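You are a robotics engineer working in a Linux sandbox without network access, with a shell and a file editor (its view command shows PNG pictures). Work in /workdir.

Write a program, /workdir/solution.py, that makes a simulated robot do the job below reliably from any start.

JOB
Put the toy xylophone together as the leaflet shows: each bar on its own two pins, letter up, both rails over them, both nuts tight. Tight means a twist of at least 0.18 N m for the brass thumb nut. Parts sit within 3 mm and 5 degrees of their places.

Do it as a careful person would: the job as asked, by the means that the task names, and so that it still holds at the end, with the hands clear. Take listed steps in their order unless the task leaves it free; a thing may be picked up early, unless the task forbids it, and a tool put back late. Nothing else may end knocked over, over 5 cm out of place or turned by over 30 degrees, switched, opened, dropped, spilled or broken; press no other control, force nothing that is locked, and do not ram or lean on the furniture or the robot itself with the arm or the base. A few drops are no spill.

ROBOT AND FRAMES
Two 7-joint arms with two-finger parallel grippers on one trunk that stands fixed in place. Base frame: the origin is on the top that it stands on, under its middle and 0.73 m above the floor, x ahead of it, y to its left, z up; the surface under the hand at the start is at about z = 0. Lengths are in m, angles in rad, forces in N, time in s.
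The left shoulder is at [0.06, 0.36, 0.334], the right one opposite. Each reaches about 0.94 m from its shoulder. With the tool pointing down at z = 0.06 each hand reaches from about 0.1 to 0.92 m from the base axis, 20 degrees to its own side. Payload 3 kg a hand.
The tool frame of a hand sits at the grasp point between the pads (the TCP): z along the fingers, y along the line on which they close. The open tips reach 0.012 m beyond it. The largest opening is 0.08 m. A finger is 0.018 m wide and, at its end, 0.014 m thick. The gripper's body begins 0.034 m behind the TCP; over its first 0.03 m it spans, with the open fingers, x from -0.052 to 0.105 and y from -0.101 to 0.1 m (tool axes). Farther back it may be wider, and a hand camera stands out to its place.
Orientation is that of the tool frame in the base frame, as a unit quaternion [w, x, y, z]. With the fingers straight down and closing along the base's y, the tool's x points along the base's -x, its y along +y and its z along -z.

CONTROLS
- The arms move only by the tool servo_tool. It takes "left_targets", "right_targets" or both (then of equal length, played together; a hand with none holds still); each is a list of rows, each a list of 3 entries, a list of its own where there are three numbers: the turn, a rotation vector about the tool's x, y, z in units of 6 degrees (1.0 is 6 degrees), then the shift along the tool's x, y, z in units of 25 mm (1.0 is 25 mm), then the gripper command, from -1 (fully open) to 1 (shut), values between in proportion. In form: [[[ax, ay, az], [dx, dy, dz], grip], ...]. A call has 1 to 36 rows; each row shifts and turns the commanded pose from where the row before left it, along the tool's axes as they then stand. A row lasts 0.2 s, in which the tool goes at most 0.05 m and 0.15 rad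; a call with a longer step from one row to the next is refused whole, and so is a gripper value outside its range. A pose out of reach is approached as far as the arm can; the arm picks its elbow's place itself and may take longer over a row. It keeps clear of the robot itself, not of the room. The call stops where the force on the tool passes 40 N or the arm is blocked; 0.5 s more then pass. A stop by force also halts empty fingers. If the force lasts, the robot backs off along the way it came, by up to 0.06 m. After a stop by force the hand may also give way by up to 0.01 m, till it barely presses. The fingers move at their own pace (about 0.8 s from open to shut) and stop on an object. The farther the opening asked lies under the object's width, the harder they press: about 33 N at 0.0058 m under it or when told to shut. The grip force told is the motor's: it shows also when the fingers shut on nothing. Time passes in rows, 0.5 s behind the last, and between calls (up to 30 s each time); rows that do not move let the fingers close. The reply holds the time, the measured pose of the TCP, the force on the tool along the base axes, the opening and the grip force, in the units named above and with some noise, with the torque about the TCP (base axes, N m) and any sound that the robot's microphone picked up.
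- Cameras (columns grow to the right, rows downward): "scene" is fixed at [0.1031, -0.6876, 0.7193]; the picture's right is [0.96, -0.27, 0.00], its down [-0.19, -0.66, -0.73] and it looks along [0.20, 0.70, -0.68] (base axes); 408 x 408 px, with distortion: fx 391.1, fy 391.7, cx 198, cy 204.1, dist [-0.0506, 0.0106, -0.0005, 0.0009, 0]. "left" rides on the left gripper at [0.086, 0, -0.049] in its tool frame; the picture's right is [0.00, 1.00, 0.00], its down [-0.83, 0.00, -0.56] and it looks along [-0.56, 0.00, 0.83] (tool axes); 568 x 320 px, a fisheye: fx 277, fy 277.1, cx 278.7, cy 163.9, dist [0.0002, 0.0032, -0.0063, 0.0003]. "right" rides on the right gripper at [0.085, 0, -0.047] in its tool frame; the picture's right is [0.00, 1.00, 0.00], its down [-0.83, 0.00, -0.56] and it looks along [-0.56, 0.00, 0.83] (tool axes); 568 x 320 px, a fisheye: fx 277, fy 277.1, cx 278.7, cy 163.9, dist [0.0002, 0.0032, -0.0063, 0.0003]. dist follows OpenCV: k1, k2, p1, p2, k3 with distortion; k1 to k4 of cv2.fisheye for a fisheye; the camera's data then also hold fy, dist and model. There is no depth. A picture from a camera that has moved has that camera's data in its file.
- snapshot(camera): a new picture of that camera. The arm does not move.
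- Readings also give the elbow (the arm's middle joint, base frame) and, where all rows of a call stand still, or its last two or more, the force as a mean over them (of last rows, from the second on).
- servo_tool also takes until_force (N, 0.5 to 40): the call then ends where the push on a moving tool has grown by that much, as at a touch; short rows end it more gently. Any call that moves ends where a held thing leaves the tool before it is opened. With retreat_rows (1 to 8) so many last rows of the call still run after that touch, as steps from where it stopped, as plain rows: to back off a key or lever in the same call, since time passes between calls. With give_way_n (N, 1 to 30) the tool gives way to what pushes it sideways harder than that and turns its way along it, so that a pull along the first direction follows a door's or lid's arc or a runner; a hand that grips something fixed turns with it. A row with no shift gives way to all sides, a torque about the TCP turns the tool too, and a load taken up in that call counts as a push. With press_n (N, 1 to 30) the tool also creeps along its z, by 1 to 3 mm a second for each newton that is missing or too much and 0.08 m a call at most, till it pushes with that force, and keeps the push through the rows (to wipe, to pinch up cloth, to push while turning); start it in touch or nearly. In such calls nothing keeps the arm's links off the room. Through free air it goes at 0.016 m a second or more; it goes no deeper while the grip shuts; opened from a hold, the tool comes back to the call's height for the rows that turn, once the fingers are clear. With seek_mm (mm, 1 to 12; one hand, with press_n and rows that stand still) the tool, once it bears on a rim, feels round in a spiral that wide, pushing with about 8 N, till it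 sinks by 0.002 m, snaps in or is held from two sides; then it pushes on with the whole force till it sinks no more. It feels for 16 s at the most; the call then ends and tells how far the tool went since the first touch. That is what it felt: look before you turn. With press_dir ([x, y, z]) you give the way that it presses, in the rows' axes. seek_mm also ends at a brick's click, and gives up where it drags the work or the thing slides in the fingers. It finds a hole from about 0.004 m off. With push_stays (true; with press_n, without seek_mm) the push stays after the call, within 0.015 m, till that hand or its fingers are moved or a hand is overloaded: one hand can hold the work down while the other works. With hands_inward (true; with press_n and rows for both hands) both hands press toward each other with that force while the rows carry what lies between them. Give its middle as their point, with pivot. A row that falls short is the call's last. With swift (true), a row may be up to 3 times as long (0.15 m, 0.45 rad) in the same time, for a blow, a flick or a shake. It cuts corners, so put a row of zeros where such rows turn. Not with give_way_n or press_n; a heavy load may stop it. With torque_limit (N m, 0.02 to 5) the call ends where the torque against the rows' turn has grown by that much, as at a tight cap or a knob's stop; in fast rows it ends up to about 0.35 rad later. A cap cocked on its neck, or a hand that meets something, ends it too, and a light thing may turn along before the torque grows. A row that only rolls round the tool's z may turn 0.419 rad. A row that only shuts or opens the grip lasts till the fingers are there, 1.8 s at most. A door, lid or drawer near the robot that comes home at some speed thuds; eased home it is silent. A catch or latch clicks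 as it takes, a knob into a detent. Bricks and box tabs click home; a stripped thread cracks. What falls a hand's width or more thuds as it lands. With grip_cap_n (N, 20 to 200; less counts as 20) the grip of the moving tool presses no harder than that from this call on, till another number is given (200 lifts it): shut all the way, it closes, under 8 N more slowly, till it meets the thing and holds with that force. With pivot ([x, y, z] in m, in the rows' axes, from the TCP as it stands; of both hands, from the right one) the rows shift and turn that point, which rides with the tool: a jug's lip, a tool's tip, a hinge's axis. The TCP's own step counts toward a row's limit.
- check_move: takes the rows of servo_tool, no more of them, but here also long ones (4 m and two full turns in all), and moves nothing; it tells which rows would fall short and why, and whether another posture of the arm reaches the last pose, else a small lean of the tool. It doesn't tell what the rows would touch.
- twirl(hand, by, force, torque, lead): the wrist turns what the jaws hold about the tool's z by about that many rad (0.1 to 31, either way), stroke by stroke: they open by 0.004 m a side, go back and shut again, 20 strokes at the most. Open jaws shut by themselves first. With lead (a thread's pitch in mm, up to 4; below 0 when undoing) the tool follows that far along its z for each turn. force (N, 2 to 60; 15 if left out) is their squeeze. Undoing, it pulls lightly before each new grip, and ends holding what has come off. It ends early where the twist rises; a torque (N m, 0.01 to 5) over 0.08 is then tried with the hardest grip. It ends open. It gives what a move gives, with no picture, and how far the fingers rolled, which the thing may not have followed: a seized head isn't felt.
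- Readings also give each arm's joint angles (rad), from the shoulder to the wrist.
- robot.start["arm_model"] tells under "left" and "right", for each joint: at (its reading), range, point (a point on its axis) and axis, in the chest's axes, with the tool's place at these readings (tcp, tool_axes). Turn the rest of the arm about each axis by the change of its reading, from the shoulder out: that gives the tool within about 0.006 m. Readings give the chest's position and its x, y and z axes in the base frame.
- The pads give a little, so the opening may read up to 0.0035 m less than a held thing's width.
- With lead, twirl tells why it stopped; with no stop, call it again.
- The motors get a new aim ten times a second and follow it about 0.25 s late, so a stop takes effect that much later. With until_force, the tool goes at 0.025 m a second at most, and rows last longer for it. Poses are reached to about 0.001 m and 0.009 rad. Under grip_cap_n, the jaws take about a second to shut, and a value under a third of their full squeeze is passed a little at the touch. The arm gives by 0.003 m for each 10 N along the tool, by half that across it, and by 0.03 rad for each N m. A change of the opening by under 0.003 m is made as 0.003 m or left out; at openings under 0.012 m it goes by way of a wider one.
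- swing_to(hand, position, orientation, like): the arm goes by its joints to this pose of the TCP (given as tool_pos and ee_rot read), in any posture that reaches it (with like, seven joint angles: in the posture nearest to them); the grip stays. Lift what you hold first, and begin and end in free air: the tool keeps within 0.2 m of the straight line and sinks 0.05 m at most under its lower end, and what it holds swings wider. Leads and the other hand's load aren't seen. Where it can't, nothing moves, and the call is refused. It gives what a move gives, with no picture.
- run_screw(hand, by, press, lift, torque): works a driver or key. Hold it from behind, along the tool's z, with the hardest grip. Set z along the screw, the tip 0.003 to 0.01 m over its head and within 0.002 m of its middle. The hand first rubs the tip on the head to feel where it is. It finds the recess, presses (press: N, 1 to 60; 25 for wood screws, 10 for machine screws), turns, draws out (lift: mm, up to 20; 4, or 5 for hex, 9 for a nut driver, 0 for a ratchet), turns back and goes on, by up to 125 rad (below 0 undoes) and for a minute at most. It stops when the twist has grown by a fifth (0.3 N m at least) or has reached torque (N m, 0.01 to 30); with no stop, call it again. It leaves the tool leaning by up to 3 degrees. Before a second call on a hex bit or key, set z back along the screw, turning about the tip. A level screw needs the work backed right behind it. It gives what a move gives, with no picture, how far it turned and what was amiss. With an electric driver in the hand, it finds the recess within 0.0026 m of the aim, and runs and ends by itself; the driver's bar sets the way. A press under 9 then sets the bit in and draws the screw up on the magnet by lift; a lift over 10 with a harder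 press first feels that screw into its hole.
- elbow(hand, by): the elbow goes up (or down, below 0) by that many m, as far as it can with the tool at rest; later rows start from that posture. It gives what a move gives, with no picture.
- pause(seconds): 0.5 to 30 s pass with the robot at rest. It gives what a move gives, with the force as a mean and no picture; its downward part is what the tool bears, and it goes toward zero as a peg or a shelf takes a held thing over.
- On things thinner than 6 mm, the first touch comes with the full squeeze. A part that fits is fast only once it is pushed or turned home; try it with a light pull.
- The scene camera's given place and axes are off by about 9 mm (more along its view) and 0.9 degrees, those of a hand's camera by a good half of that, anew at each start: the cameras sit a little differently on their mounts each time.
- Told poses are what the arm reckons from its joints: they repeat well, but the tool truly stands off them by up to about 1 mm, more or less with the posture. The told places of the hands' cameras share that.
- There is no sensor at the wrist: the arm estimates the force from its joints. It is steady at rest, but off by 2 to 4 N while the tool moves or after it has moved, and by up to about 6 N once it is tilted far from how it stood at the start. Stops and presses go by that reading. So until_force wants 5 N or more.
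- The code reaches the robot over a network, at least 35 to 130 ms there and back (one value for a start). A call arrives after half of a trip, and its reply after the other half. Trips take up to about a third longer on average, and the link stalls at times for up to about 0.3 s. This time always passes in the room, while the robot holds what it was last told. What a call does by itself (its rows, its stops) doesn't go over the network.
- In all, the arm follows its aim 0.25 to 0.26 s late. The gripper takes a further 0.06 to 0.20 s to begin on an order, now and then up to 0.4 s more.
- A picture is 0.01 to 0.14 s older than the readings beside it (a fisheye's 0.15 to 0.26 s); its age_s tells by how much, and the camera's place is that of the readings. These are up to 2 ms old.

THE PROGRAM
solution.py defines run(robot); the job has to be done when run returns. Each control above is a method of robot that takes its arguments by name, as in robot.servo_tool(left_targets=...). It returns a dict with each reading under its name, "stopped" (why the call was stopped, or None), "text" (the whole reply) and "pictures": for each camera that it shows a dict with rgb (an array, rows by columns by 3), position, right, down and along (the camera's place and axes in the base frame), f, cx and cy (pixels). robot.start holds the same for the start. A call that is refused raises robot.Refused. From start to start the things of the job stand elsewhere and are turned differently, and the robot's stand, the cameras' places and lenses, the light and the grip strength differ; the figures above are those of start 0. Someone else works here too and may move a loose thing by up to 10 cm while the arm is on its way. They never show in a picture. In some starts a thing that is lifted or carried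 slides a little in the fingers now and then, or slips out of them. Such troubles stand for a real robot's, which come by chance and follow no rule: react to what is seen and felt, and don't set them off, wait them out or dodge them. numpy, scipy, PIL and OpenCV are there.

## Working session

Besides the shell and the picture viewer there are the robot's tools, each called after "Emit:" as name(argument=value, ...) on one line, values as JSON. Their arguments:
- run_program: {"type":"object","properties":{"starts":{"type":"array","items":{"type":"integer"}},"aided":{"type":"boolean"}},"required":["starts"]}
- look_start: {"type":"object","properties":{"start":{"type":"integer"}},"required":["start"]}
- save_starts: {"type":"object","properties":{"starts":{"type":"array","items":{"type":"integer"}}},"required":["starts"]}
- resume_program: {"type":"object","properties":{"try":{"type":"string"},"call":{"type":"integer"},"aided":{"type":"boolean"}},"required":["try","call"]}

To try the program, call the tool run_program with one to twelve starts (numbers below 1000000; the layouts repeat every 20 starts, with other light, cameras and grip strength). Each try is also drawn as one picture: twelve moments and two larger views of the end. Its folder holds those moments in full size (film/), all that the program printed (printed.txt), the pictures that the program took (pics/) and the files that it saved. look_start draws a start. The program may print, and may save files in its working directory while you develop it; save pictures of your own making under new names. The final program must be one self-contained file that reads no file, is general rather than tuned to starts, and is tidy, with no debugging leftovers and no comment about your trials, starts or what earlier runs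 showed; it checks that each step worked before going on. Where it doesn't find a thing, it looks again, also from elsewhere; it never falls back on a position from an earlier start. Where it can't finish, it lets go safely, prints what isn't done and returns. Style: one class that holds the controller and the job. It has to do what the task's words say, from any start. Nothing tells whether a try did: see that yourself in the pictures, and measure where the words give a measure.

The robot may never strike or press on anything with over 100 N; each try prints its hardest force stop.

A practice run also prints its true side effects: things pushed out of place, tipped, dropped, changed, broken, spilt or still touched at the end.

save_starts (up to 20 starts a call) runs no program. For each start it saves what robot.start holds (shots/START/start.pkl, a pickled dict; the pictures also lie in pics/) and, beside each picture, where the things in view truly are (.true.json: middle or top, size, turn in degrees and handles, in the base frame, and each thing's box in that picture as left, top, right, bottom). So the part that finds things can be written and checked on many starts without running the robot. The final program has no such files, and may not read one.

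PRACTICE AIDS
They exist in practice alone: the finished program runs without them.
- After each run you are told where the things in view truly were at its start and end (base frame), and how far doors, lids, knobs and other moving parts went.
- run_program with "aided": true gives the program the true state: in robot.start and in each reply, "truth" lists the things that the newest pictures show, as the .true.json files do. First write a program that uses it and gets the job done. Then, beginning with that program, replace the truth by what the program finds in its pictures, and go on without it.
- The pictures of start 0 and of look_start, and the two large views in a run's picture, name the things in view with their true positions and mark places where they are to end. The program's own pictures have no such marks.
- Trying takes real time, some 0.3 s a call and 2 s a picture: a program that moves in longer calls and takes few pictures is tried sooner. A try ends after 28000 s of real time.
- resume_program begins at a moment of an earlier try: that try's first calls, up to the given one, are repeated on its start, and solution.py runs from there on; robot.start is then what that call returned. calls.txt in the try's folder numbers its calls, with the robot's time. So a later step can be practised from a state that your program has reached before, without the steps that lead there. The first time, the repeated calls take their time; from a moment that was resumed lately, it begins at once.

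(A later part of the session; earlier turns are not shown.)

```bash
cd /workdir/dev && ls -la . src && cat src/a_head.py
```

```text
.:
total 100
drwxr-xr-x 3 agent agent 4096 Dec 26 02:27 .
drwxr-xr-x 8 agent agent 4096 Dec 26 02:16 ..
-rw-r--r-- 1 agent agent 1898 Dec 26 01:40 base.py
-rw-r--r-- 1 agent agent 1946 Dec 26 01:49 cam.py
-rw-r--r-- 1 agent agent 1782 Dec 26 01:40 e1.py
-rw-r--r-- 1 agent agent 1430 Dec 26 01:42 e2.py
-rw-r--r-- 1 agent agent 3318 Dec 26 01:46 e3.py
-rw-r--r-- 1 agent agent 1248 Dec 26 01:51 e4.py
-rw-r--r-- 1 agent agent 2184 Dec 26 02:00 e5.py
-rw-r--r-- 1 agent agent 7235 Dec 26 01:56 geo.py
-rw-r--r-- 1 agent agent 1408 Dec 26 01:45 kin.py
-rw-r--r-- 1 agent agent   74 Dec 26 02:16 m1.py
-rw-r--r-- 1 agent agent  422 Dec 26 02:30 m2.py
-rwxr-xr-x 1 agent agent  153 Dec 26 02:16 mk.sh
-rw-r--r-- 1 agent agent  829 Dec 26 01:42 mont.py
-rw-r--r-- 1 agent agent 2532 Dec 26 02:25 off.py
drwxr-xr-x 2 agent agent 4096 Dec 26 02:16 src
-rw-r--r-- 1 agent agent 1763 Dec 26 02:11 t1.py
-rw-r--r-- 1 agent agent 1505 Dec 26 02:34 t2.py
-rw-r--r-- 1 agent agent  795 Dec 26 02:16 t3.py
-rw-r--r-- 1 agent agent 1081 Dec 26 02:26 t4.py
-rw-r--r-- 1 agent agent 2538 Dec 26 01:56 vis0.py
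-rw-r--r-- 1 agent agent 4489 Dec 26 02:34 wrap.py

src:
total 60
drwxr-xr-x 2 agent agent  4096 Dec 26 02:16 .
drwxr-xr-x 3 agent agent  4096 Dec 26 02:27 ..
-rw-r--r-- 1 agent agent 18042 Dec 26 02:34 a_head.py
-rw-r--r-- 1 agent agent 17714 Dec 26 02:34 b_job.py
-rw-r--r-- 1 agent agent  9060 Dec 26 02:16 c_job.py
"""Puts the toy xylophone together: eight tone bars, two keeper rails and two thumb nuts.

Things are found by colour and outline in the hand cameras' pictures and then measured by fitting
their shapes to the edges there. Poses are 4 x 4 matrices in the base frame, in m and rad.
"""
from types import SimpleNamespace as Record

import cv2
import numpy as np
from scipy.optimize import minimize
from scipy.spatial.transform import Rotation

X, Y, Z = np.eye(3)
MM = 0.001
DEG = np.pi / 180
SIDES = {"left": 1, "right": -1}
TIP = 12 * MM               # the finger tips' reach beyond the TCP
HOVER = 0.115               # the TCP's height from which the hand goes down
CLEAR = 0.078               # the height above which a hand or its load is clear of the toy
BITE = 6.5 * MM             # how far down a bar's or rail's sides the finger tips go
GENTLY = {"step": 0.004, "until_force": 8}
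LOOKOUTS = [(0.36, 0.01), (0.33, 0.3), (0.33, -0.3), (0.2, -0.1), (0.2, 0.1), (0.46, 0.25), (0.46, -0.25),
            (0.33, 0.45), (0.33, -0.45)]

# The toy. The frame's x runs from its wide to its narrow end.
BARS = [("red", "C", 151, -119.5), ("orange", "D", 144, -86.5), ("yellow", "E", 137, -53.5),
        ("green", "F", 130, -20.5), ("teal", "G", 122, 20.5), ("blue", "A", 115, 53.5),
        ("purple", "B", 108, 86.5), ("pink", "C", 101, 119.5)]   # colour, letter, length, place
TAPER = 0.0579
FELT_TOP, PIN_TOP, POST_TOP, DOWEL_TOP, STUD_TOP = 30.4, 46.5, 47.5, 59.0, 69.0

# Each material's colours, from shaded to glossy, as (log R/G, log B/G, log brightness).
TONES = {name: np.array(ends) for name, ends in {
    "red": [(1.05, -0.06, 4.3), (0.45, -0.03, 5.1)],
    "orange": [(0.58, -0.98, 4.4), (0.36, -0.30, 5.1)],
    "yellow": [(0.18, -0.95, 4.7), (0.07, -0.38, 5.3)],
    "green": [(-0.72, -0.66, 4.1), (-0.22, -0.22, 5.3)],
    "teal": [(-0.90, 0.03, 4.0), (-0.30, 0.00, 5.1)],
    "blue": [(-0.42, 0.58, 4.3), (-0.08, 0.26, 5.2)],
    "purple": [(0.40, 0.74, 4.1), (0.08, 0.21, 5.3)],
    "pink": [(0.53, 0.26, 4.7), (0.27, 0.16, 5.3)],
    "brass": [(0.24, -0.75, 3.1), (0.25, -1.15, 4.6)],
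    "white": [(0.01, -0.07, 4.7), (0.01, -0.04, 5.4)],
    "wood": [(0.16, -0.28, 4.2), (0.21, -0.40, 5.0)],
    "board": [(0.20, -0.20, 3.5), (0.11, -0.27, 4.6)],
    "mat": [(-0.35, -0.19, 3.6), (-0.30, -0.15, 4.7)],
    "steel": [(-0.03, -0.02, 3.8), (-0.03, -0.02, 4.5)],
    "dark": [(0.00, 0.00, 2.4), (0.00, 0.00, 3.8)]}.items()}


def unit(v):
    return v / (np.linalg.norm(v, axis=-1, keepdims=True) + 1e-12)


def pose(place=(0, 0, 0), turn=(0, 0, 0)):
    """The pose with this place and this rotation vector."""
    matrix = np.eye(4)
    matrix[:3, :3], matrix[:3, 3] = Rotation.from_rotvec(turn).as_matrix(), place
    return matrix


def inverse(matrix):
    return np.linalg.inv(matrix)


def carry(matrix, points):
    return points @ matrix[:3, :3].T + matrix[:3, 3]


def turn_of(matrix):
    return Rotation.from_matrix(matrix[..., :3, :3]).as_rotvec()


def yaw_of(matrix):
    return np.arctan2(matrix[1, 0], matrix[0, 0])


def tilt_of(matrix):
    return np.arccos(np.clip(matrix[2, 2], -1, 1))


def level(matrix, height):
    """The pose laid flat at this height."""
    return pose([*matrix[:2, 3], height], Z * yaw_of(matrix))


def raised(matrix, by):
    return pose(Z * by) @ matrix


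HALF_TURN = pose(turn=Z * np.pi)
DOWNWARD = pose(turn=Y * np.pi)


# ---------------------------------------------------------------- shapes

def solid(kind, stuff, centre, size, yaw=0.0, rim=0.0):
    """A box, a plate (only its top's edges show), a rod, a drum or a hole's mouth; in mm."""
    return Record(kind=kind, stuff=stuff, pose=pose(np.array(centre) * MM, Z * yaw),
                  half=np.array(size) * MM / 2, rim=rim * MM, trust=1.0)


def upright(kind, stuff, x, y, foot, top, width):
    return solid(kind, stuff, [x, y, (foot + top) / 2], [width, width, top - foot])


def mouths(places, half_height, width):
    """The upper and lower mouths of holes that go through a part."""
    both = [solid("mouth", "dark", [x, 0, half_height], [width, width, 0]) for x in places * 2]
    for mouth in both[len(places):]:
        mouth.pose = pose(turn=X * np.pi) @ mouth.pose
    return both


def beam_y(x):
    return 34.8 - TAPER * x


def thing(name, kind, solids, looks, height, **more):
    """Something to be found. Its pose is None till then; height is where its top is expected."""
    return Record(name=name, kind=kind, solids=solids, looks=looks, height=height * MM,
                  pose=None, done=False, **more)


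def make_frame():
    solids = [solid("box", "wood", [x, 0, 8], [31, length, 12], rim=2)
              for x, length in ((-135.3, 160), (135.3, 120))]
    for side in (-1, 1):
        middle, yaw = side * beam_y(0), -side * np.arctan(TAPER)
        solids += [solid("box", "wood", [0, middle, 21], [312, 17.7, 14], yaw, rim=2),
                   solid("plate", "white", [0, middle, FELT_TOP - 1.2], [268, 12, 2.4], yaw),
                   upright("rod", "steel", 0, middle, FELT_TOP, POST_TOP, 10.6),
                   upright("rod", "steel", 0, middle, POST_TOP, STUD_TOP, 6)]
        solids += [upright("rod", "steel", x, side * beam_y(x), FELT_TOP, PIN_TOP - 1.5, 4.2)
                   for *_, x in BARS]
        for x in (-145.7, 145.7):
            solids += [upright("rod", "wood", x, side * beam_y(x), 28, POST_TOP, 12.7),
                       upright("rod", "wood", x, side * beam_y(x), POST_TOP, DOWEL_TOP - 3, 6)]
    return thing("frame", "frame", solids, {"wood", "white"}, 28)


def make_bar(colour, letter, length, x):
    solids = [solid("box", colour, [0, 0, 0], [length, 24, 9], rim=0.7)]
    solids += mouths([-beam_y(x), beam_y(x)], 4.5, 5.7)
    seat = pose(np.array([x, 0, FELT_TOP + 4.5]) * MM, Z * np.pi / 2)
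    return thing(colour + " bar", "bar", solids, {colour}, 25, seat=seat, entry=PIN_TOP - FELT_TOP,
                 letter=letter)


def make_rail(side):
    solids = [solid("plate", "white", [0, 0, 0], [310, 16, 9])] + mouths([-146, 0, 146], 4.5, 7.3)
    seat = pose(np.array([0, side * beam_y(0), POST_TOP + 4.5]) * MM, Z * -side * np.arctan(TAPER))
    return thing("keeper rail", "rail", solids, {"white", "steel"}, 25, seat=seat, entry=STUD_TOP - POST_TOP)


def make_nut(side):
    solids = [upright("drum", "brass", 0, 0, -3, 9, 26), upright("drum", "brass", 0, 0, -9, -3, 12)]
    seat = pose(np.array([0, side * beam_y(0), POST_TOP + 18]) * MM)
    return thing("thumb nut", "nut", solids + mouths([0], 9, 6.3), {"brass", "yellow"}, 18, seat=seat,
                 entry=STUD_TOP - POST_TOP - 9)


def make_leaflet():
    """The leaflet's lower margin; its x points away from the robot."""
    return thing("leaflet", "leaflet", [solid("plate", "white", [12, 0, 0], [24, 420, 0])], {"white", "steel"}, 0)


def finger_solids(opening):
    reach = opening / MM / 2
    return [solid("box", "dark", [0, side * (reach + out), z], size) for side in (-1, 1)
            for out, z, size in ((8.5, 1, [22, 20, 26]), (20, -27, [30, 40, 36]))]


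def placed(solids, matrix, **changes):
    return [Record(**{**vars(s), "pose": matrix @ s.pose, **changes}) for s in solids]


def outline(shape, eye):
    """Points on a solid's outline as seen from the eye, with tangents and outward normals."""
    eye, half, pieces, lines = carry(inverse(shape.pose), eye), shape.half, [], []
    if shape.kind in ("rod", "drum"):
        slant = np.arccos(min(1.0, half[0] / (np.hypot(*eye[:2]) + 1e-9)))
        for angle in np.arctan2(eye[1], eye[0]) + np.array([-slant, slant]):
            normal = np.array([np.cos(angle), np.sin(angle), 0])
            lines.append((normal * half[0], 2, normal))
    if shape.kind in ("drum", "mouth"):
        angles = np.linspace(0, 2 * np.pi, 48 if half[0] > 8 * MM else 20, endpoint=False)
        out = np.stack([np.cos(angles), np.sin(angles), 0 * angles], 1)
        for end in (1, -1) if shape.kind == "drum" else (1,):
            ring = out * half[0] + Z * end * half[2]
            if shape.kind == "mouth":
                shown, normals = unit(eye - ring)[:, 2] > 0.3, out
            else:
                shown = (end * eye[2] > half[2]) != (np.sum((eye - ring) * out, 1) > 0)
                normals = unit(out + Z * end)
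            pieces.append((ring[shown], np.cross(Z, out)[shown], normals[shown]))
    if shape.kind in ("box", "plate"):
        for axis, first, second in [(a, s, t) for a in range(3) for s in (-1, 1) for t in (-1, 1)]:
            corner = np.roll([0.0, first, second], axis)
            edge = corner * (half - shape.rim)
            if shape.kind == "plate":
                if corner[2] * eye[2] > 0:
                    lines.append((edge, axis, corner * (1 - Z)))
            elif np.sum(corner * (eye - edge) > 0) == 1:
                normal = unit(np.cross(eye - edge, np.eye(3)[axis]))
                normal *= np.sign(normal @ corner)
                lines.append((edge + shape.rim * normal, axis, normal))
    for middle, axis, normal in lines:
        length, tangent = half[axis] - shape.rim - 1.5 * MM, np.eye(3)[axis]
        if length > 0:
            count = int(length / (1.5 * MM if length > 0.03 else 0.75 * MM)) + 1
            points = middle + np.linspace(-length, length, count)[:, None] * tangent
            pieces.append((points, np.tile(tangent, (count, 1)), np.tile(normal, (count, 1))))
    points, tangents, normals = np.concatenate([np.zeros((3, 0, 3)), *map(np.array, pieces)], 1)
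    axes = shape.pose[:3, :3].T
    return carry(shape.pose, points), tangents @ axes, normals @ axes


def ray_entries(eye, points, solids):
    """Where the rays from the eye (0) through the points (1) enter each solid; inf for a miss."""
    poses, half = np.array([s.pose for s in solids]), np.array([s.half for s in solids])[:, None]
    start = (eye - poses[:, None, :3, 3]) @ poses[:, :3, :3]
    way = (points - eye) @ poses[:, :3, :3] + 1e-12
    first, last = np.sort([(-half - start) / way, (half - start) / way], 0)
    first, last = first.max(2), last.min(2)
    rods = np.array([s.kind in ("rod", "drum") for s in solids])
    start, way = start[rods, :, :2], way[rods, :, :2]
    speed = np.sum(way ** 2, 2)
    nearest = -np.sum(start * way, 2) / speed
    inside = nearest ** 2 - (np.sum(start ** 2, 2) - half[rods, :, 0] ** 2) / speed
    inside = np.sqrt(np.maximum(inside, 0))
    first[rods] = np.maximum(first[rods], nearest - inside)
    last[rods] = np.minimum(last[rods], nearest + inside)
    return np.where((first < last) & (last > 0), first, np.inf)


# ---------------------------------------------------------------- pictures

def pixels(lens, points):
    """The fisheye's pixels of points given in the camera's axes."""
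    radius = np.hypot(points[..., 0], points[..., 1]) + 1e-12
    angle = np.arctan2(radius, points[..., 2])
    scale = angle * np.polyval([*lens["dist"][::-1], 1], angle ** 2) / radius
    return points[..., :2] * scale[..., None] * [lens["f"], lens["fy"]] + [lens["cx"], lens["cy"]]


def in_picture(lens, spots):
    size = np.array(lens["rgb"].shape[1::-1])
    within = np.all((spots > 3) & (spots < size - 4), -1)
    return within & (np.linalg.norm(spots - size / 2, axis=-1) < size[0] / 2)


def colours_at(lens, spots):
    spots = spots.astype(np.float32)
    return cv2.remap(lens["rgb"].astype(np.float32), spots, None, cv2.INTER_CUBIC).clip(0)


def tone_of(rgb):
    red, green, blue = np.moveaxis(np.log(rgb + 8), -1, 0)
    return np.stack([red - green, blue - green, (red + green + blue) / 3], -1)


def likeness(rgb, stuffs):
    """How likely it is that each pixel shows one of these materials."""
    spread = np.array([0.065, 0.075, 0.35])
    tone, odds = tone_of(rgb) / spread, {}
    for name, (shaded, glossy) in TONES.items():
        off, span = tone - shaded / spread, (glossy - shaded) / spread
        off -= np.clip(off @ span / (span @ span), 0, 1)[..., None] * span
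        odds[name] = np.exp(-0.5 * np.sum(off ** 2, -1))
    return sum(odds[name] for name in stuffs) / (sum(odds.values()) + 1e-3)


def contrast(stuff, behind):
    """The weights that turn a step in tone into 1 for this material's edge in front of that one."""
    if stuff == "dark":
        return -Z
    back = TONES[behind].mean(0) if behind else np.array([0, -0.2, 4.2])
    step = TONES[stuff].mean(0) - back
    weights = step * [1, 1, 0.15]
    return weights / (weights @ step + 1e-3)


def find_edges(lens, spots, normals, contrasts, reach):
    """The offset along each normal of the likeliest edge within reach, and its strength."""
    steps = np.arange(-reach - 3, reach + 4)
    strip = spots[:, None] + steps[:, None] * normals[:, None]
    sideways = (normals[:, ::-1] * [1, -1])[:, None]
    rgb = sum(colours_at(lens, strip + k * sideways) for k in (-1, 0, 1)) / 3
    slope, tone = np.linalg.norm(rgb[:, 2:] - rgb[:, :-2], axis=2), tone_of(rgb)
    fitting = np.clip(2.5 * np.einsum("nsk,nk->ns", tone[:, 1:-5] - tone[:, 5:-1], contrasts), 0, 1)
    before, here, after = slope[:, 1:-3], slope[:, 2:-2], slope[:, 3:-1]
    score = ((here >= before) & (here > after)) * fitting * here / (here + 15)
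    score *= np.exp(-0.5 * (steps[3:-3] / (0.7 * reach)) ** 2)
    offsets = steps[3:-3] + 0.5 * (before - after) / np.minimum(before - 2 * here + after, -1e-6)
    best = np.arange(len(spots)), score.argmax(1)
    return np.where(score[best] > 0.12, offsets[best], 0), np.where(score[best] > 0.12, score[best], 0)


def footprint(solids, yaw, grain):
    """A filter that answers to the solids' shape from above, less a margin round it."""
    corners = np.array([[-1, -1, 0], [1, -1, 0], [1, 1, 0], [-1, 1, 0]])
    angles = np.arange(12) * np.pi / 6
    circle = np.stack([np.cos(angles), np.sin(angles), 0 * angles], 1)
    shapes = [carry(pose(turn=Z * yaw) @ s.pose, (circle if s.kind == "drum" else corners) * s.half)
              [:, 1::-1] / grain for s in solids if s.kind in ("box", "plate", "drum")]
    middle = np.abs(np.vstack(shapes)).max(0).astype(int) + 6
    mask = np.zeros(2 * middle[::-1] + 1, np.uint8)
    for shape in shapes:
        cv2.fillConvexPoly(mask, np.round((shape + middle) * 16).astype(np.int32), 1, shift=4)
    margin = cv2.dilate(mask, cv2.getStructuringElement(cv2.MORPH_ELLIPSE, (9, 9))) - mask
    return (mask / mask.sum() - margin / margin.sum()).astype(np.float32)


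# ---------------------------------------------------------------- arms

def make_arm(model, chest):
    tool = np.eye(4)
    tool[:3, :3] = Rotation.from_matrix(np.transpose(model["tool_axes"])).as_matrix()
    tool[:3, 3] = model["tcp"]
    return Record(at=np.array(model["at"]), limits=np.array(model["range"]).T, tool=chest @ tool,
                  points=carry(chest, np.array(model["point"])),
                  axes=unit(np.array(model["axis"]) @ chest[:3, :3].T))


def forward(arm, postures):
    """The tool's pose and the joints' points and axes in each posture."""
    link, points, axes = np.tile(np.eye(4), (len(postures), 1, 1)), [], []
    for point, axis, angle in zip(arm.points, arm.axes, (postures - arm.at).T):
        points.append(link[:, :3] @ [*point, 1])
        axes.append(link[:, :3, :3] @ axis)
        link[:, :3, :3] = link[:, :3, :3] @ Rotation.from_rotvec(np.outer(angle, axis)).as_matrix()
        link[:, :3, 3] = points[-1] - link[:, :3, :3] @ point
    return link @ arm.tool, np.stack(points, 1), np.stack(axes, 1)


JOINT_WEIGHTS = np.array([1, 1, 1, 1, 0.7, 0.7, 0.4])


def distance(change):
    """The size of a change of posture."""
    return np.linalg.norm(change * JOINT_WEIGHTS, axis=-1)


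def jacobian(tools, points, axes):
    return np.concatenate([np.cross(axes, tools[:, None, :3, 3] - points), 0.3 * axes], 2)


def solve(arm, goal, postures):
    """Postures near the given ones that put the tool at the goal, and which of them do."""
    for _ in range(35):
        tools, points, axes = forward(arm, postures)
        miss = np.hstack([goal[:3, 3] - tools[:, :3, 3], 0.3 * turn_of(goal @ inverse(tools))])
        rates = jacobian(tools, points, axes)
        damped = rates.transpose(0, 2, 1) @ rates + 1e-4 * np.eye(6)
        step = (rates @ np.linalg.solve(damped, miss[..., None]))[..., 0]
        step /= np.maximum(1, 2 * np.abs(step).max(1, keepdims=True))
        postures = np.clip(postures + step, arm.limits[0] + 0.04, arm.limits[1] - 0.04)
    return postures, np.linalg.norm(miss, axis=1) < 0.5 * MM


# Balls that cover an arm. Links: joint, share of the way to the next one, shift along its axis, radius.
LINK_BALLS = np.array([(1, 0, -0.07, 0.06), (1, 0, 0.07, 0.06), (1, 0.5, 0, 0.06), (1, 0.9, 0, 0.06),
                       (3, 0, -0.05, 0.06), (3, 0, 0.05, 0.06), (3, 0.3, 0, 0.08), (3, 0.62, 0, 0.07),
                       (5, 0, -0.06, 0.055), (5, 0, 0.06, 0.055)])
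SHOULDER, FOREARM = slice(0, 4), slice(7, None)
# The hand: x, y and z in the tool's axes, radius.
HAND_BALLS = np.array([(0, 0, -0.2, 0.055), (0, 0, -0.13, 0.05), (-0.01, 0, -0.075, 0.042),
                       (0, -0.07, -0.07, 0.035), (0, 0.07, -0.07, 0.035), (0.082, 0, -0.062, 0.028),
                       (0, -0.04, -0.012, 0.024), (0, 0.04, -0.012, 0.024), (0, 0, -0.006, 0.018)])
NO_LOAD = np.zeros((0, 4))


def balls(tools, points, axes, load=NO_LOAD):
    """The middles and radii of the balls round the links, the hand and, last, its load."""
    joint, share, shift = LINK_BALLS[:, 0].astype(int), LINK_BALLS[:, 1:2], LINK_BALLS[:, 2:3]
    links = points[:, joint] * (1 - share) + points[:, joint + 1] * share + axes[:, joint] * shift
    held = np.vstack([HAND_BALLS, load])
    hand = held[:, :3] @ tools[:, :3, :3].transpose(0, 2, 1) + tools[:, None, :3, 3]
    return np.concatenate([links, hand], 1), np.r_[LINK_BALLS[:, 3], held[:, 3]]


def ball_gaps(middles, radii, others, their_radii):
    """The least gap of each posture's balls to those others."""
    apart = np.linalg.norm(middles[:, :, None] - others[:, None], axis=3)
    return (apart - radii[:, None] - their_radii).min((1, 2))
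```

```bash
cd /workdir/dev && cat src/b_job.py
```

```text
class Unfinished(Exception):
    """The job can't be carried on."""


class Xylophone:
    """The controller of both arms and the job that they do."""

    def __init__(self, robot):
        self.robot, self.now = robot, dict(robot.start)
        self.chance = np.random.default_rng(0)
        chest = pose(self.now["chest position"])
        chest[:3, :3] = np.transpose(self.now["chest axes"])
        self.arms = {hand: make_arm(self.now["arm_model"][hand], chest) for hand in SIDES}
        self.jaws = {hand: -1.0 for hand in SIDES}
        self.load = {hand: None for hand in SIDES}
        self.mount = {hand: np.eye(4) for hand in SIDES}
        self.camera_in_tool = {hand: inverse(self.tool(hand)) @ self.told_camera(self.now["pictures"][hand])
                               for hand in SIDES}
        self.frame, self.leaflet = make_frame(), make_leaflet()
        self.bars = [make_bar(*bar) for bar in BARS]
        self.rails, self.nuts = ([make(side) for side in (-1, 1)] for make in (make_rail, make_nut))

    # ------------------------------------------------------------ moving

    def tool(self, hand):
        w, *vector = self.now[hand + "_ee_rot"]
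        return pose(self.now[hand + "_tool_pos"], Rotation.from_quat([*vector, w]).as_rotvec())

    def posture(self, hand):
        return np.array(self.now[hand + "_joint angles"], float)

    def call(self, control, **arguments):
        """Runs a control and keeps its readings; True if nothing stopped it."""
        reply = getattr(self.robot, control)(**arguments)
        self.now.update(reply)
        return not reply["stopped"]

    def slide(self, hand, goal, step=0.02, **feel):
        """Moves the tool straight to the goal; True if it got there."""
        start = self.tool(hand)
        way = inverse(start) @ goal
        shift, turn = way[:3, 3], turn_of(way)
        count = int(max(np.linalg.norm(shift) / step, np.linalg.norm(turn) / 0.1)) + 1
        rows = [[list(turn / count / (6 * DEG)),
                 list(shift @ pose(turn=turn * k / count)[:3, :3] / count / 0.025), self.jaws[hand]]
                for k in range(count)]
        for first in range(0, count, 36):
            if not self.call("servo_tool", **{hand + "_targets": rows[first:first + 36]}, **feel):
                return False
        miss = inverse(goal) @ self.tool(hand)
        return np.linalg.norm(miss[:3, 3]) < 4 * MM and np.linalg.norm(turn_of(miss)) < 2 * DEG

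    def set_jaws(self, hand, opening):
        self.jaws[hand] = float(np.clip(1 - opening / 0.04, -1, 1))
        self.call("servo_tool", **{hand + "_targets": [[[0, 0, 0], [0, 0, 0], self.jaws[hand]]]})

    def rise(self, hand, height=HOVER):
        tool = self.tool(hand)
        if tool[2, 3] < height - 5 * MM:
            self.slide(hand, raised(tool, height - tool[2, 3]), step=0.012)

    def gaps(self, hand, postures, floor):
        """Each posture's gaps to the room, its gaps to the robot itself, and its kinematics."""
        arm, other, part = self.arms[hand], self.other(hand), self.load[hand]
        load = NO_LOAD
        if part:
            along = np.linspace(-1, 1, 9)[:, None] * part.solids[0].half[0] * X
            load = np.c_[carry(part.in_hand, along), np.full(9, 0.013)]
        chain = forward(arm, postures)
        middles, radii = balls(*chain, load)
        rest, rest_radii = balls(*forward(self.arms[other], self.posture(other)[None]))
        room = [(middles[..., 2] - radii).min(1) - floor, self.leaflet_gap(middles, radii),
                ball_gaps(middles, radii, rest, rest_radii)]
        far = middles[:, FOREARM], radii[FOREARM]
        column = arm.points[0] - np.linspace(0.05, 0.3, 6)[:, None] * Z
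        mast = np.linspace(0.02, 0.4, 9)[:, None] * Z
        own = [ball_gaps(*far, column[None], 0.085), ball_gaps(*far, mast[None], 0.01),
               ball_gaps(*far, middles[:, SHOULDER], radii[SHOULDER])]
        return np.array(room), np.array(own), chain

    def leaflet_gap(self, middles, radii):
        """The leaflet leans back from its lower edge; till that is found a wide berth is kept."""
        edge, half = (pose([0.45, 0, 0]), 0.3) if self.leaflet.pose is None else (self.leaflet.pose, 0.215)
        x, y, z = np.moveaxis(carry(inverse(edge), middles), -1, 0)
        beyond = np.array([0.589 * z - 0.808 * x, np.abs(y) - half, z - 0.265])
        return (np.linalg.norm(beyond.clip(0), axis=0) + beyond.max(0).clip(None, 0) - radii).min(1)

    def risk(self, hand, postures, floor=CLEAR):
        """A cost that grows toward the room, the robot and the joints' ends, and which postures hit."""
        room, own, chain = self.gaps(hand, postures, floor)
        limits = self.arms[hand].limits
        cost = (2 * np.logaddexp(0, -room / 0.006).sum(0) + 1.4 * np.logaddexp(0, -own / 0.012).sum(0)
                + 2 * np.exp(-np.minimum(postures - limits[0], limits[1] - postures) / 0.12).sum(1))
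        return cost, room.min(0) < 0, chain

    @staticmethod
    def other(hand):
        return "right" if hand == "left" else "left"

    def choices(self, hand, goals, depth=0.0, dislike=None):
        """Postures for any of the goals, best first, from which the tool can also go down by depth."""
        arm, found = self.arms[hand], []
        for index, goal in enumerate(goals):
            seeds = self.chance.uniform(*arm.limits, (600, 7))
            seeds[:100] = self.posture(hand) + self.chance.normal(0, 0.4, (100, 7)) * [1, 1, 1, 1, 1, 1, 5]
            high, good = solve(arm, goal, seeds)
            low, reached = solve(arm, raised(goal, -depth), high)
            cost = 0.15 * distance(high - self.posture(hand)) + 0.3 * distance(low - high)
            for postures, floor in ((high, CLEAR), (low, -1)):
                risk, hits, chain = self.risk(hand, postures, floor)
                cost += risk + 0.02 / (np.linalg.svd(jacobian(*chain), compute_uv=False)[:, -1] + 0.01)
                good &= reached & ~hits
            cost += 0 if dislike is None else dislike[index]
            found += [Record(cost=c, posture=q, index=index) for c, q in zip(cost[good], high[good])]
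        return sorted(found, key=lambda choice: choice.cost)

    def route(self, hand, end, shake):
        """Postures that lead clear of everything to the end, with a load kept low and level; or None."""
        start, limits, loaded = self.posture(hand), self.arms[hand].limits, bool(self.load[hand])
        legs = int(distance(end - start) / (0.45 if loaded else 0.9) + shake) + 1
        shares = np.arange(4 * legs + 1) / 4
        blend = np.clip(1 - np.abs(shares[:, None] - np.arange(legs + 1)), 0, 1)

        def with_ends(flat):
            return np.vstack([start, flat.reshape(-1, 7), end])

        def cost_and_slope(flat):
            stops = with_ends(flat)
            probes = (blend @ stops)[:, None] + np.vstack([np.zeros(7), 1e-5 * np.eye(7)])
            cost, _, (tools, _, _) = self.risk(hand, probes.reshape(-1, 7))
            if loaded:
                cost += 8 * (1 + tools[:, 2, 2]) + ((tools[:, 2, 3] - HOVER) / 0.04) ** 2
            cost, steps = cost.reshape(-1, 8) / 4, np.diff(stops, axis=0)
            slope = blend.T @ (cost[:, 1:] - cost[:, :1]) / 1e-5
            pull = 2 * steps * JOINT_WEIGHTS ** 2
            return cost[:, 0].sum() + np.sum(pull * steps), (slope[1:-1] - 2 * np.diff(pull, axis=0)).ravel()

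        flat = (np.linspace(start, end, legs + 1)[1:-1] + self.chance.normal(0, 0.3 * shake, 7)).ravel()
        if legs > 1:
            flat = minimize(cost_and_slope, flat, jac=True, method="L-BFGS-B", options={"maxiter": 80},
                            bounds=np.tile(limits.T + [0.08, -0.08], (legs - 1, 1))).x
        room = self.gaps(hand, blend @ with_ends(flat), CLEAR)[0]
        clear = np.all(room.min(1) > np.minimum(room[:, 0], 0) - 2 * MM)
        return with_ends(flat)[1:] if clear else None

    def swing(self, hand, posture, splits=2):
        """Goes by the joints to the posture, in shorter swings if a long one is refused."""
        tool = forward(self.arms[hand], posture[None])[0][0]
        x, y, z, w = Rotation.from_matrix(tool[:3, :3]).as_quat()
        try:
            return self.call("swing_to", hand=hand, position=list(tool[:3, 3]), orientation=[w, x, y, z],
                             like=list(posture))
        except self.robot.Refused:
            halves = (self.posture(hand) + posture) / 2, posture
            return splits > 0 and all(self.swing(hand, half, splits - 1) for half in halves)

    def travel(self, hand, goals, depth=0.0, dislike=None):
        """Takes the tool through free air to the best of the goals; gives its index, or None."""
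        self.rise(hand)
        for tries, choice in enumerate(self.choices(hand, goals, depth, dislike)[:24:3]):
            stops = self.route(hand, choice.posture, min(tries, 2))
            if stops is not None and all(self.swing(hand, stop) for stop in stops):
                return choice.index
            if self.load[hand] and not self.holds(hand):
                break
        return None

    def park(self, hand):
        """Takes a hand out of the other one's way."""
        home = pose([0.38, SIDES[hand] * 0.42, 0.3]) @ DOWNWARD
        if np.linalg.norm(self.tool(hand)[:3, 3] - home[:3, 3]) > 0.03:
            self.travel(hand, [home, home @ HALF_TURN])

    def holds(self, hand):
        width = 2 * self.load[hand].solids[0].half[1]
        return -5 * MM < self.now[hand + "_opening"] - width < 3 * MM

    # ------------------------------------------------------------ seeing

    @staticmethod
    def told_camera(lens):
        axes = np.stack([lens["right"], lens["down"], lens["along"]], 1)
        return pose(lens["position"], turn_of(axes))

    def snap(self, hand):
        self.call("pause", seconds=0.5)
        lens = self.robot.snapshot(camera=hand)["pictures"][hand]
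        return Record(hand=hand, lens=lens, told=self.told_camera(lens), tool=self.tool(hand),
                      fingers=placed(finger_solids(self.now[hand + "_opening"]), self.tool(hand)))

    def camera(self, view):
        return view.told @ self.mount[view.hand]

    def project(self, view, points):
        return pixels(view.lens, carry(inverse(self.camera(view)), points))

    def viewpoint(self, hand, spot, yaw, height, lean=20 * DEG):
        """The tool's pose from which its camera, this high above the spot, looks at it."""
        tool = pose(turn=Z * yaw) @ pose(turn=Y * lean) @ DOWNWARD
        camera = tool @ self.camera_in_tool[hand]
        sight = camera[:3, 2] - 0.08 * camera[:3, 1]
        tool[:3, 3] = spot + sight * height / sight[2] - camera[:3, 3]
        return tool

    def look(self, hand, spot, height, yaws=(0, 90, 180, -90), lean=20 * DEG):
        """A view of the spot from above, or None if the hand can't get there."""
        goals = [self.viewpoint(hand, spot, yaw * DEG, height, lean) for yaw in yaws]
        return None if self.travel(hand, goals) is None else self.snap(hand)

    def surroundings(self, subject, view):
        """The solids other than the subject's that may hide it or stand behind it."""
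        solids, part = list(view.fingers), self.load[view.hand]
        if part and part is not subject:
            solids += placed(part.solids, view.tool @ part.in_hand)
        if subject is not self.frame and self.frame.pose is not None:
            solids += placed(self.frame.solids, self.frame.pose)
        return [s for s in solids if s.kind != "mouth"]

    def edges(self, subject, view, reach):
        """Points of the subject's outline that the view should show, and the edges found near them."""
        eye, shapes = self.camera(view)[:3, 3], placed(subject.solids, subject.pose)
        pieces = [outline(shape, eye) for shape in shapes]
        owner = np.repeat(np.arange(len(shapes)), [len(piece[0]) for piece in pieces])
        points, tangents, normals = (np.vstack(column) for column in zip(*pieces))
        spots = self.project(view, points)
        keep = in_picture(view.lens, spots)
        if keep.sum() < 5:
            return None
        owner, points, tangents, normals, spots = (a[keep] for a in (owner, points, tangents, normals, spots))
        solids, own = shapes + self.surroundings(subject, view), (owner, np.arange(len(owner)))
        stuffs, seen = np.array([s.stuff for s in solids]), True
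        for shift in (-0.7 * MM, 0.7 * MM):
            entries = ray_entries(eye, points + shift * normals, solids)
            entries[own] = np.inf
            seen &= entries.min(0) > 0.995
        behind = np.where(np.isfinite(entries.min(0)), stuffs[entries.argmin(0)],
                          "mat" if subject is self.frame else "")
        seen &= behind != stuffs[owner]
        across = unit(self.project(view, points + 1e-4 * tangents) - spots)[:, ::-1] * [1, -1]
        across *= np.sign(np.sum(across * (self.project(view, points + 1e-4 * normals) - spots), 1))[:, None]
        pairs = list(zip(stuffs[owner], behind))
        table = {pair: contrast(*pair) for pair in set(pairs)}
        offsets, strength = find_edges(view.lens, spots, across, np.array([table[p] for p in pairs]), reach)
        rates = np.stack([np.sum((self.project(view, points + 1e-5 * axis) - spots) * across, 1)
                          for axis in np.eye(3)], 1) / 1e-5
        trust = np.array([s.trust for s in shapes])[owner]
        return Record(points=points[seen], rates=rates[seen], offsets=offsets[seen], spots=spots[seen],
                      strength=strength[seen], trust=trust[seen])

    def fit(self, subject, views, slack, reaches=(10, 7, 5, 3, 2), calibrate=False):
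        """Moves the subject, and the camera on its mount if asked, till its outline lies on the edges.

        slack is how far it may be off: mm along and degrees about its axes. Gives the share of the
        outline that has an edge on it in the end, lengthwise or crosswise, whichever is less.
        """
        give = np.r_[np.array(slack) * np.repeat([MM, DEG], 3),
                     np.array([4, 4, 8, 8, 8, 8]) * (1e-3 if calibrate else 1e-9)]
        moved, hand = np.zeros(12), views[0].hand
        for reach in reaches:
            found = [(view, self.edges(subject, view, reach)) for view in views]
            found = [(view, edges) for view, edges in found if edges]
            if sum(len(edges.points) for _, edges in found) < 15:
                return 0.0
            rates = np.vstack([np.hstack([self.twist_rates(subject.pose, edges),
                                          -self.twist_rates(self.camera(view), edges)])
                               for view, edges in found]) * give
            offsets, strength, trust = (np.concatenate([getattr(edges, name) for _, edges in found])
                                        for name in ("offsets", "strength", "trust"))
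            step = np.zeros(12)
            for width in (1.0, 0.5, 0.25):
                weights = strength * trust / (1 + ((offsets - rates @ step) / (width * reach)) ** 2) / reach ** 2
                step = np.linalg.solve(rates.T @ (weights[:, None] * rates) + np.eye(12),
                                       rates.T @ (weights * offsets) - moved)
            moved += step
            subject.pose = subject.pose @ pose(*np.split((step * give)[:6], 2))
            if calibrate:
                self.mount[hand] = self.mount[hand] @ pose(*np.split((step * give)[6:], 2))
        matched = (strength > 0) & (np.abs(offsets - rates @ step) < 1.5)
        telling = trust[:, None] * unit(rates[:, :3] / give[:3])[:, :2] ** 4
        return float(np.min(matched @ telling / (telling.sum(0) + 1)))

    @staticmethod
    def twist_rates(body, edges):
        """How the edges' offsets change as a body shifts along and turns about its own axes."""
        rates = edges.rates @ body[:3, :3]
        return np.hstack([rates, np.cross(carry(inverse(body), edges.points), rates)])

    def search(self, subject, view, grain=2.5 * MM):
        """Level poses at which the view shows the subject's colours and shape, the likeliest first."""
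        x, y = np.meshgrid(np.arange(0.0, 0.68, grain), np.arange(-0.62, 0.66, grain), indexing="ij")
        points = np.stack([x, y, np.full_like(x, subject.height)], -1)
        spots, eye = self.project(view, points), self.camera(view)[:3, 3]
        seen = in_picture(view.lens, spots) & (unit(eye - points)[..., 2] > 0.42)
        for shape in self.surroundings(subject, view):
            if shape.kind != "rod" and (shape.stuff in subject.looks or shape.pose[2, 3] > CLEAR):
                wider = Record(**{**vars(shape), "half": shape.half + 2 * MM})
                seen[seen] = np.isinf(ray_entries(eye, points[seen], [wider])[0])
        shown = ((likeness(colours_at(view.lens, spots), subject.looks) - 0.4) * seen).astype(np.float32)
        first, last = {"frame": (0, 360), "leaflet": (-24, 25), "nut": (0, 1)}.get(subject.kind, (0, 180))
        yaws = np.arange(first, last, 3) * DEG
        scores = np.array([cv2.filter2D(shown, -1, footprint(subject.solids, yaw, grain),
                                        borderType=cv2.BORDER_CONSTANT) for yaw in yaws])
        best, found = scores.max(0), []
        height = 0 if subject is self.frame else subject.height - subject.solids[0].half[2]
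        while len(found) < 8 and best.max() > 0.2:
            row, column = np.unravel_index(best.argmax(), best.shape)
            yaw = yaws[scores[:, row, column].argmax()]
            found.append(Record(score=best.max(), pose=pose([x[row, 0], y[0, column], height], Z * yaw)))
            best[np.linalg.norm(points - points[row, column], axis=-1) < 0.014] = 0
        return found
```

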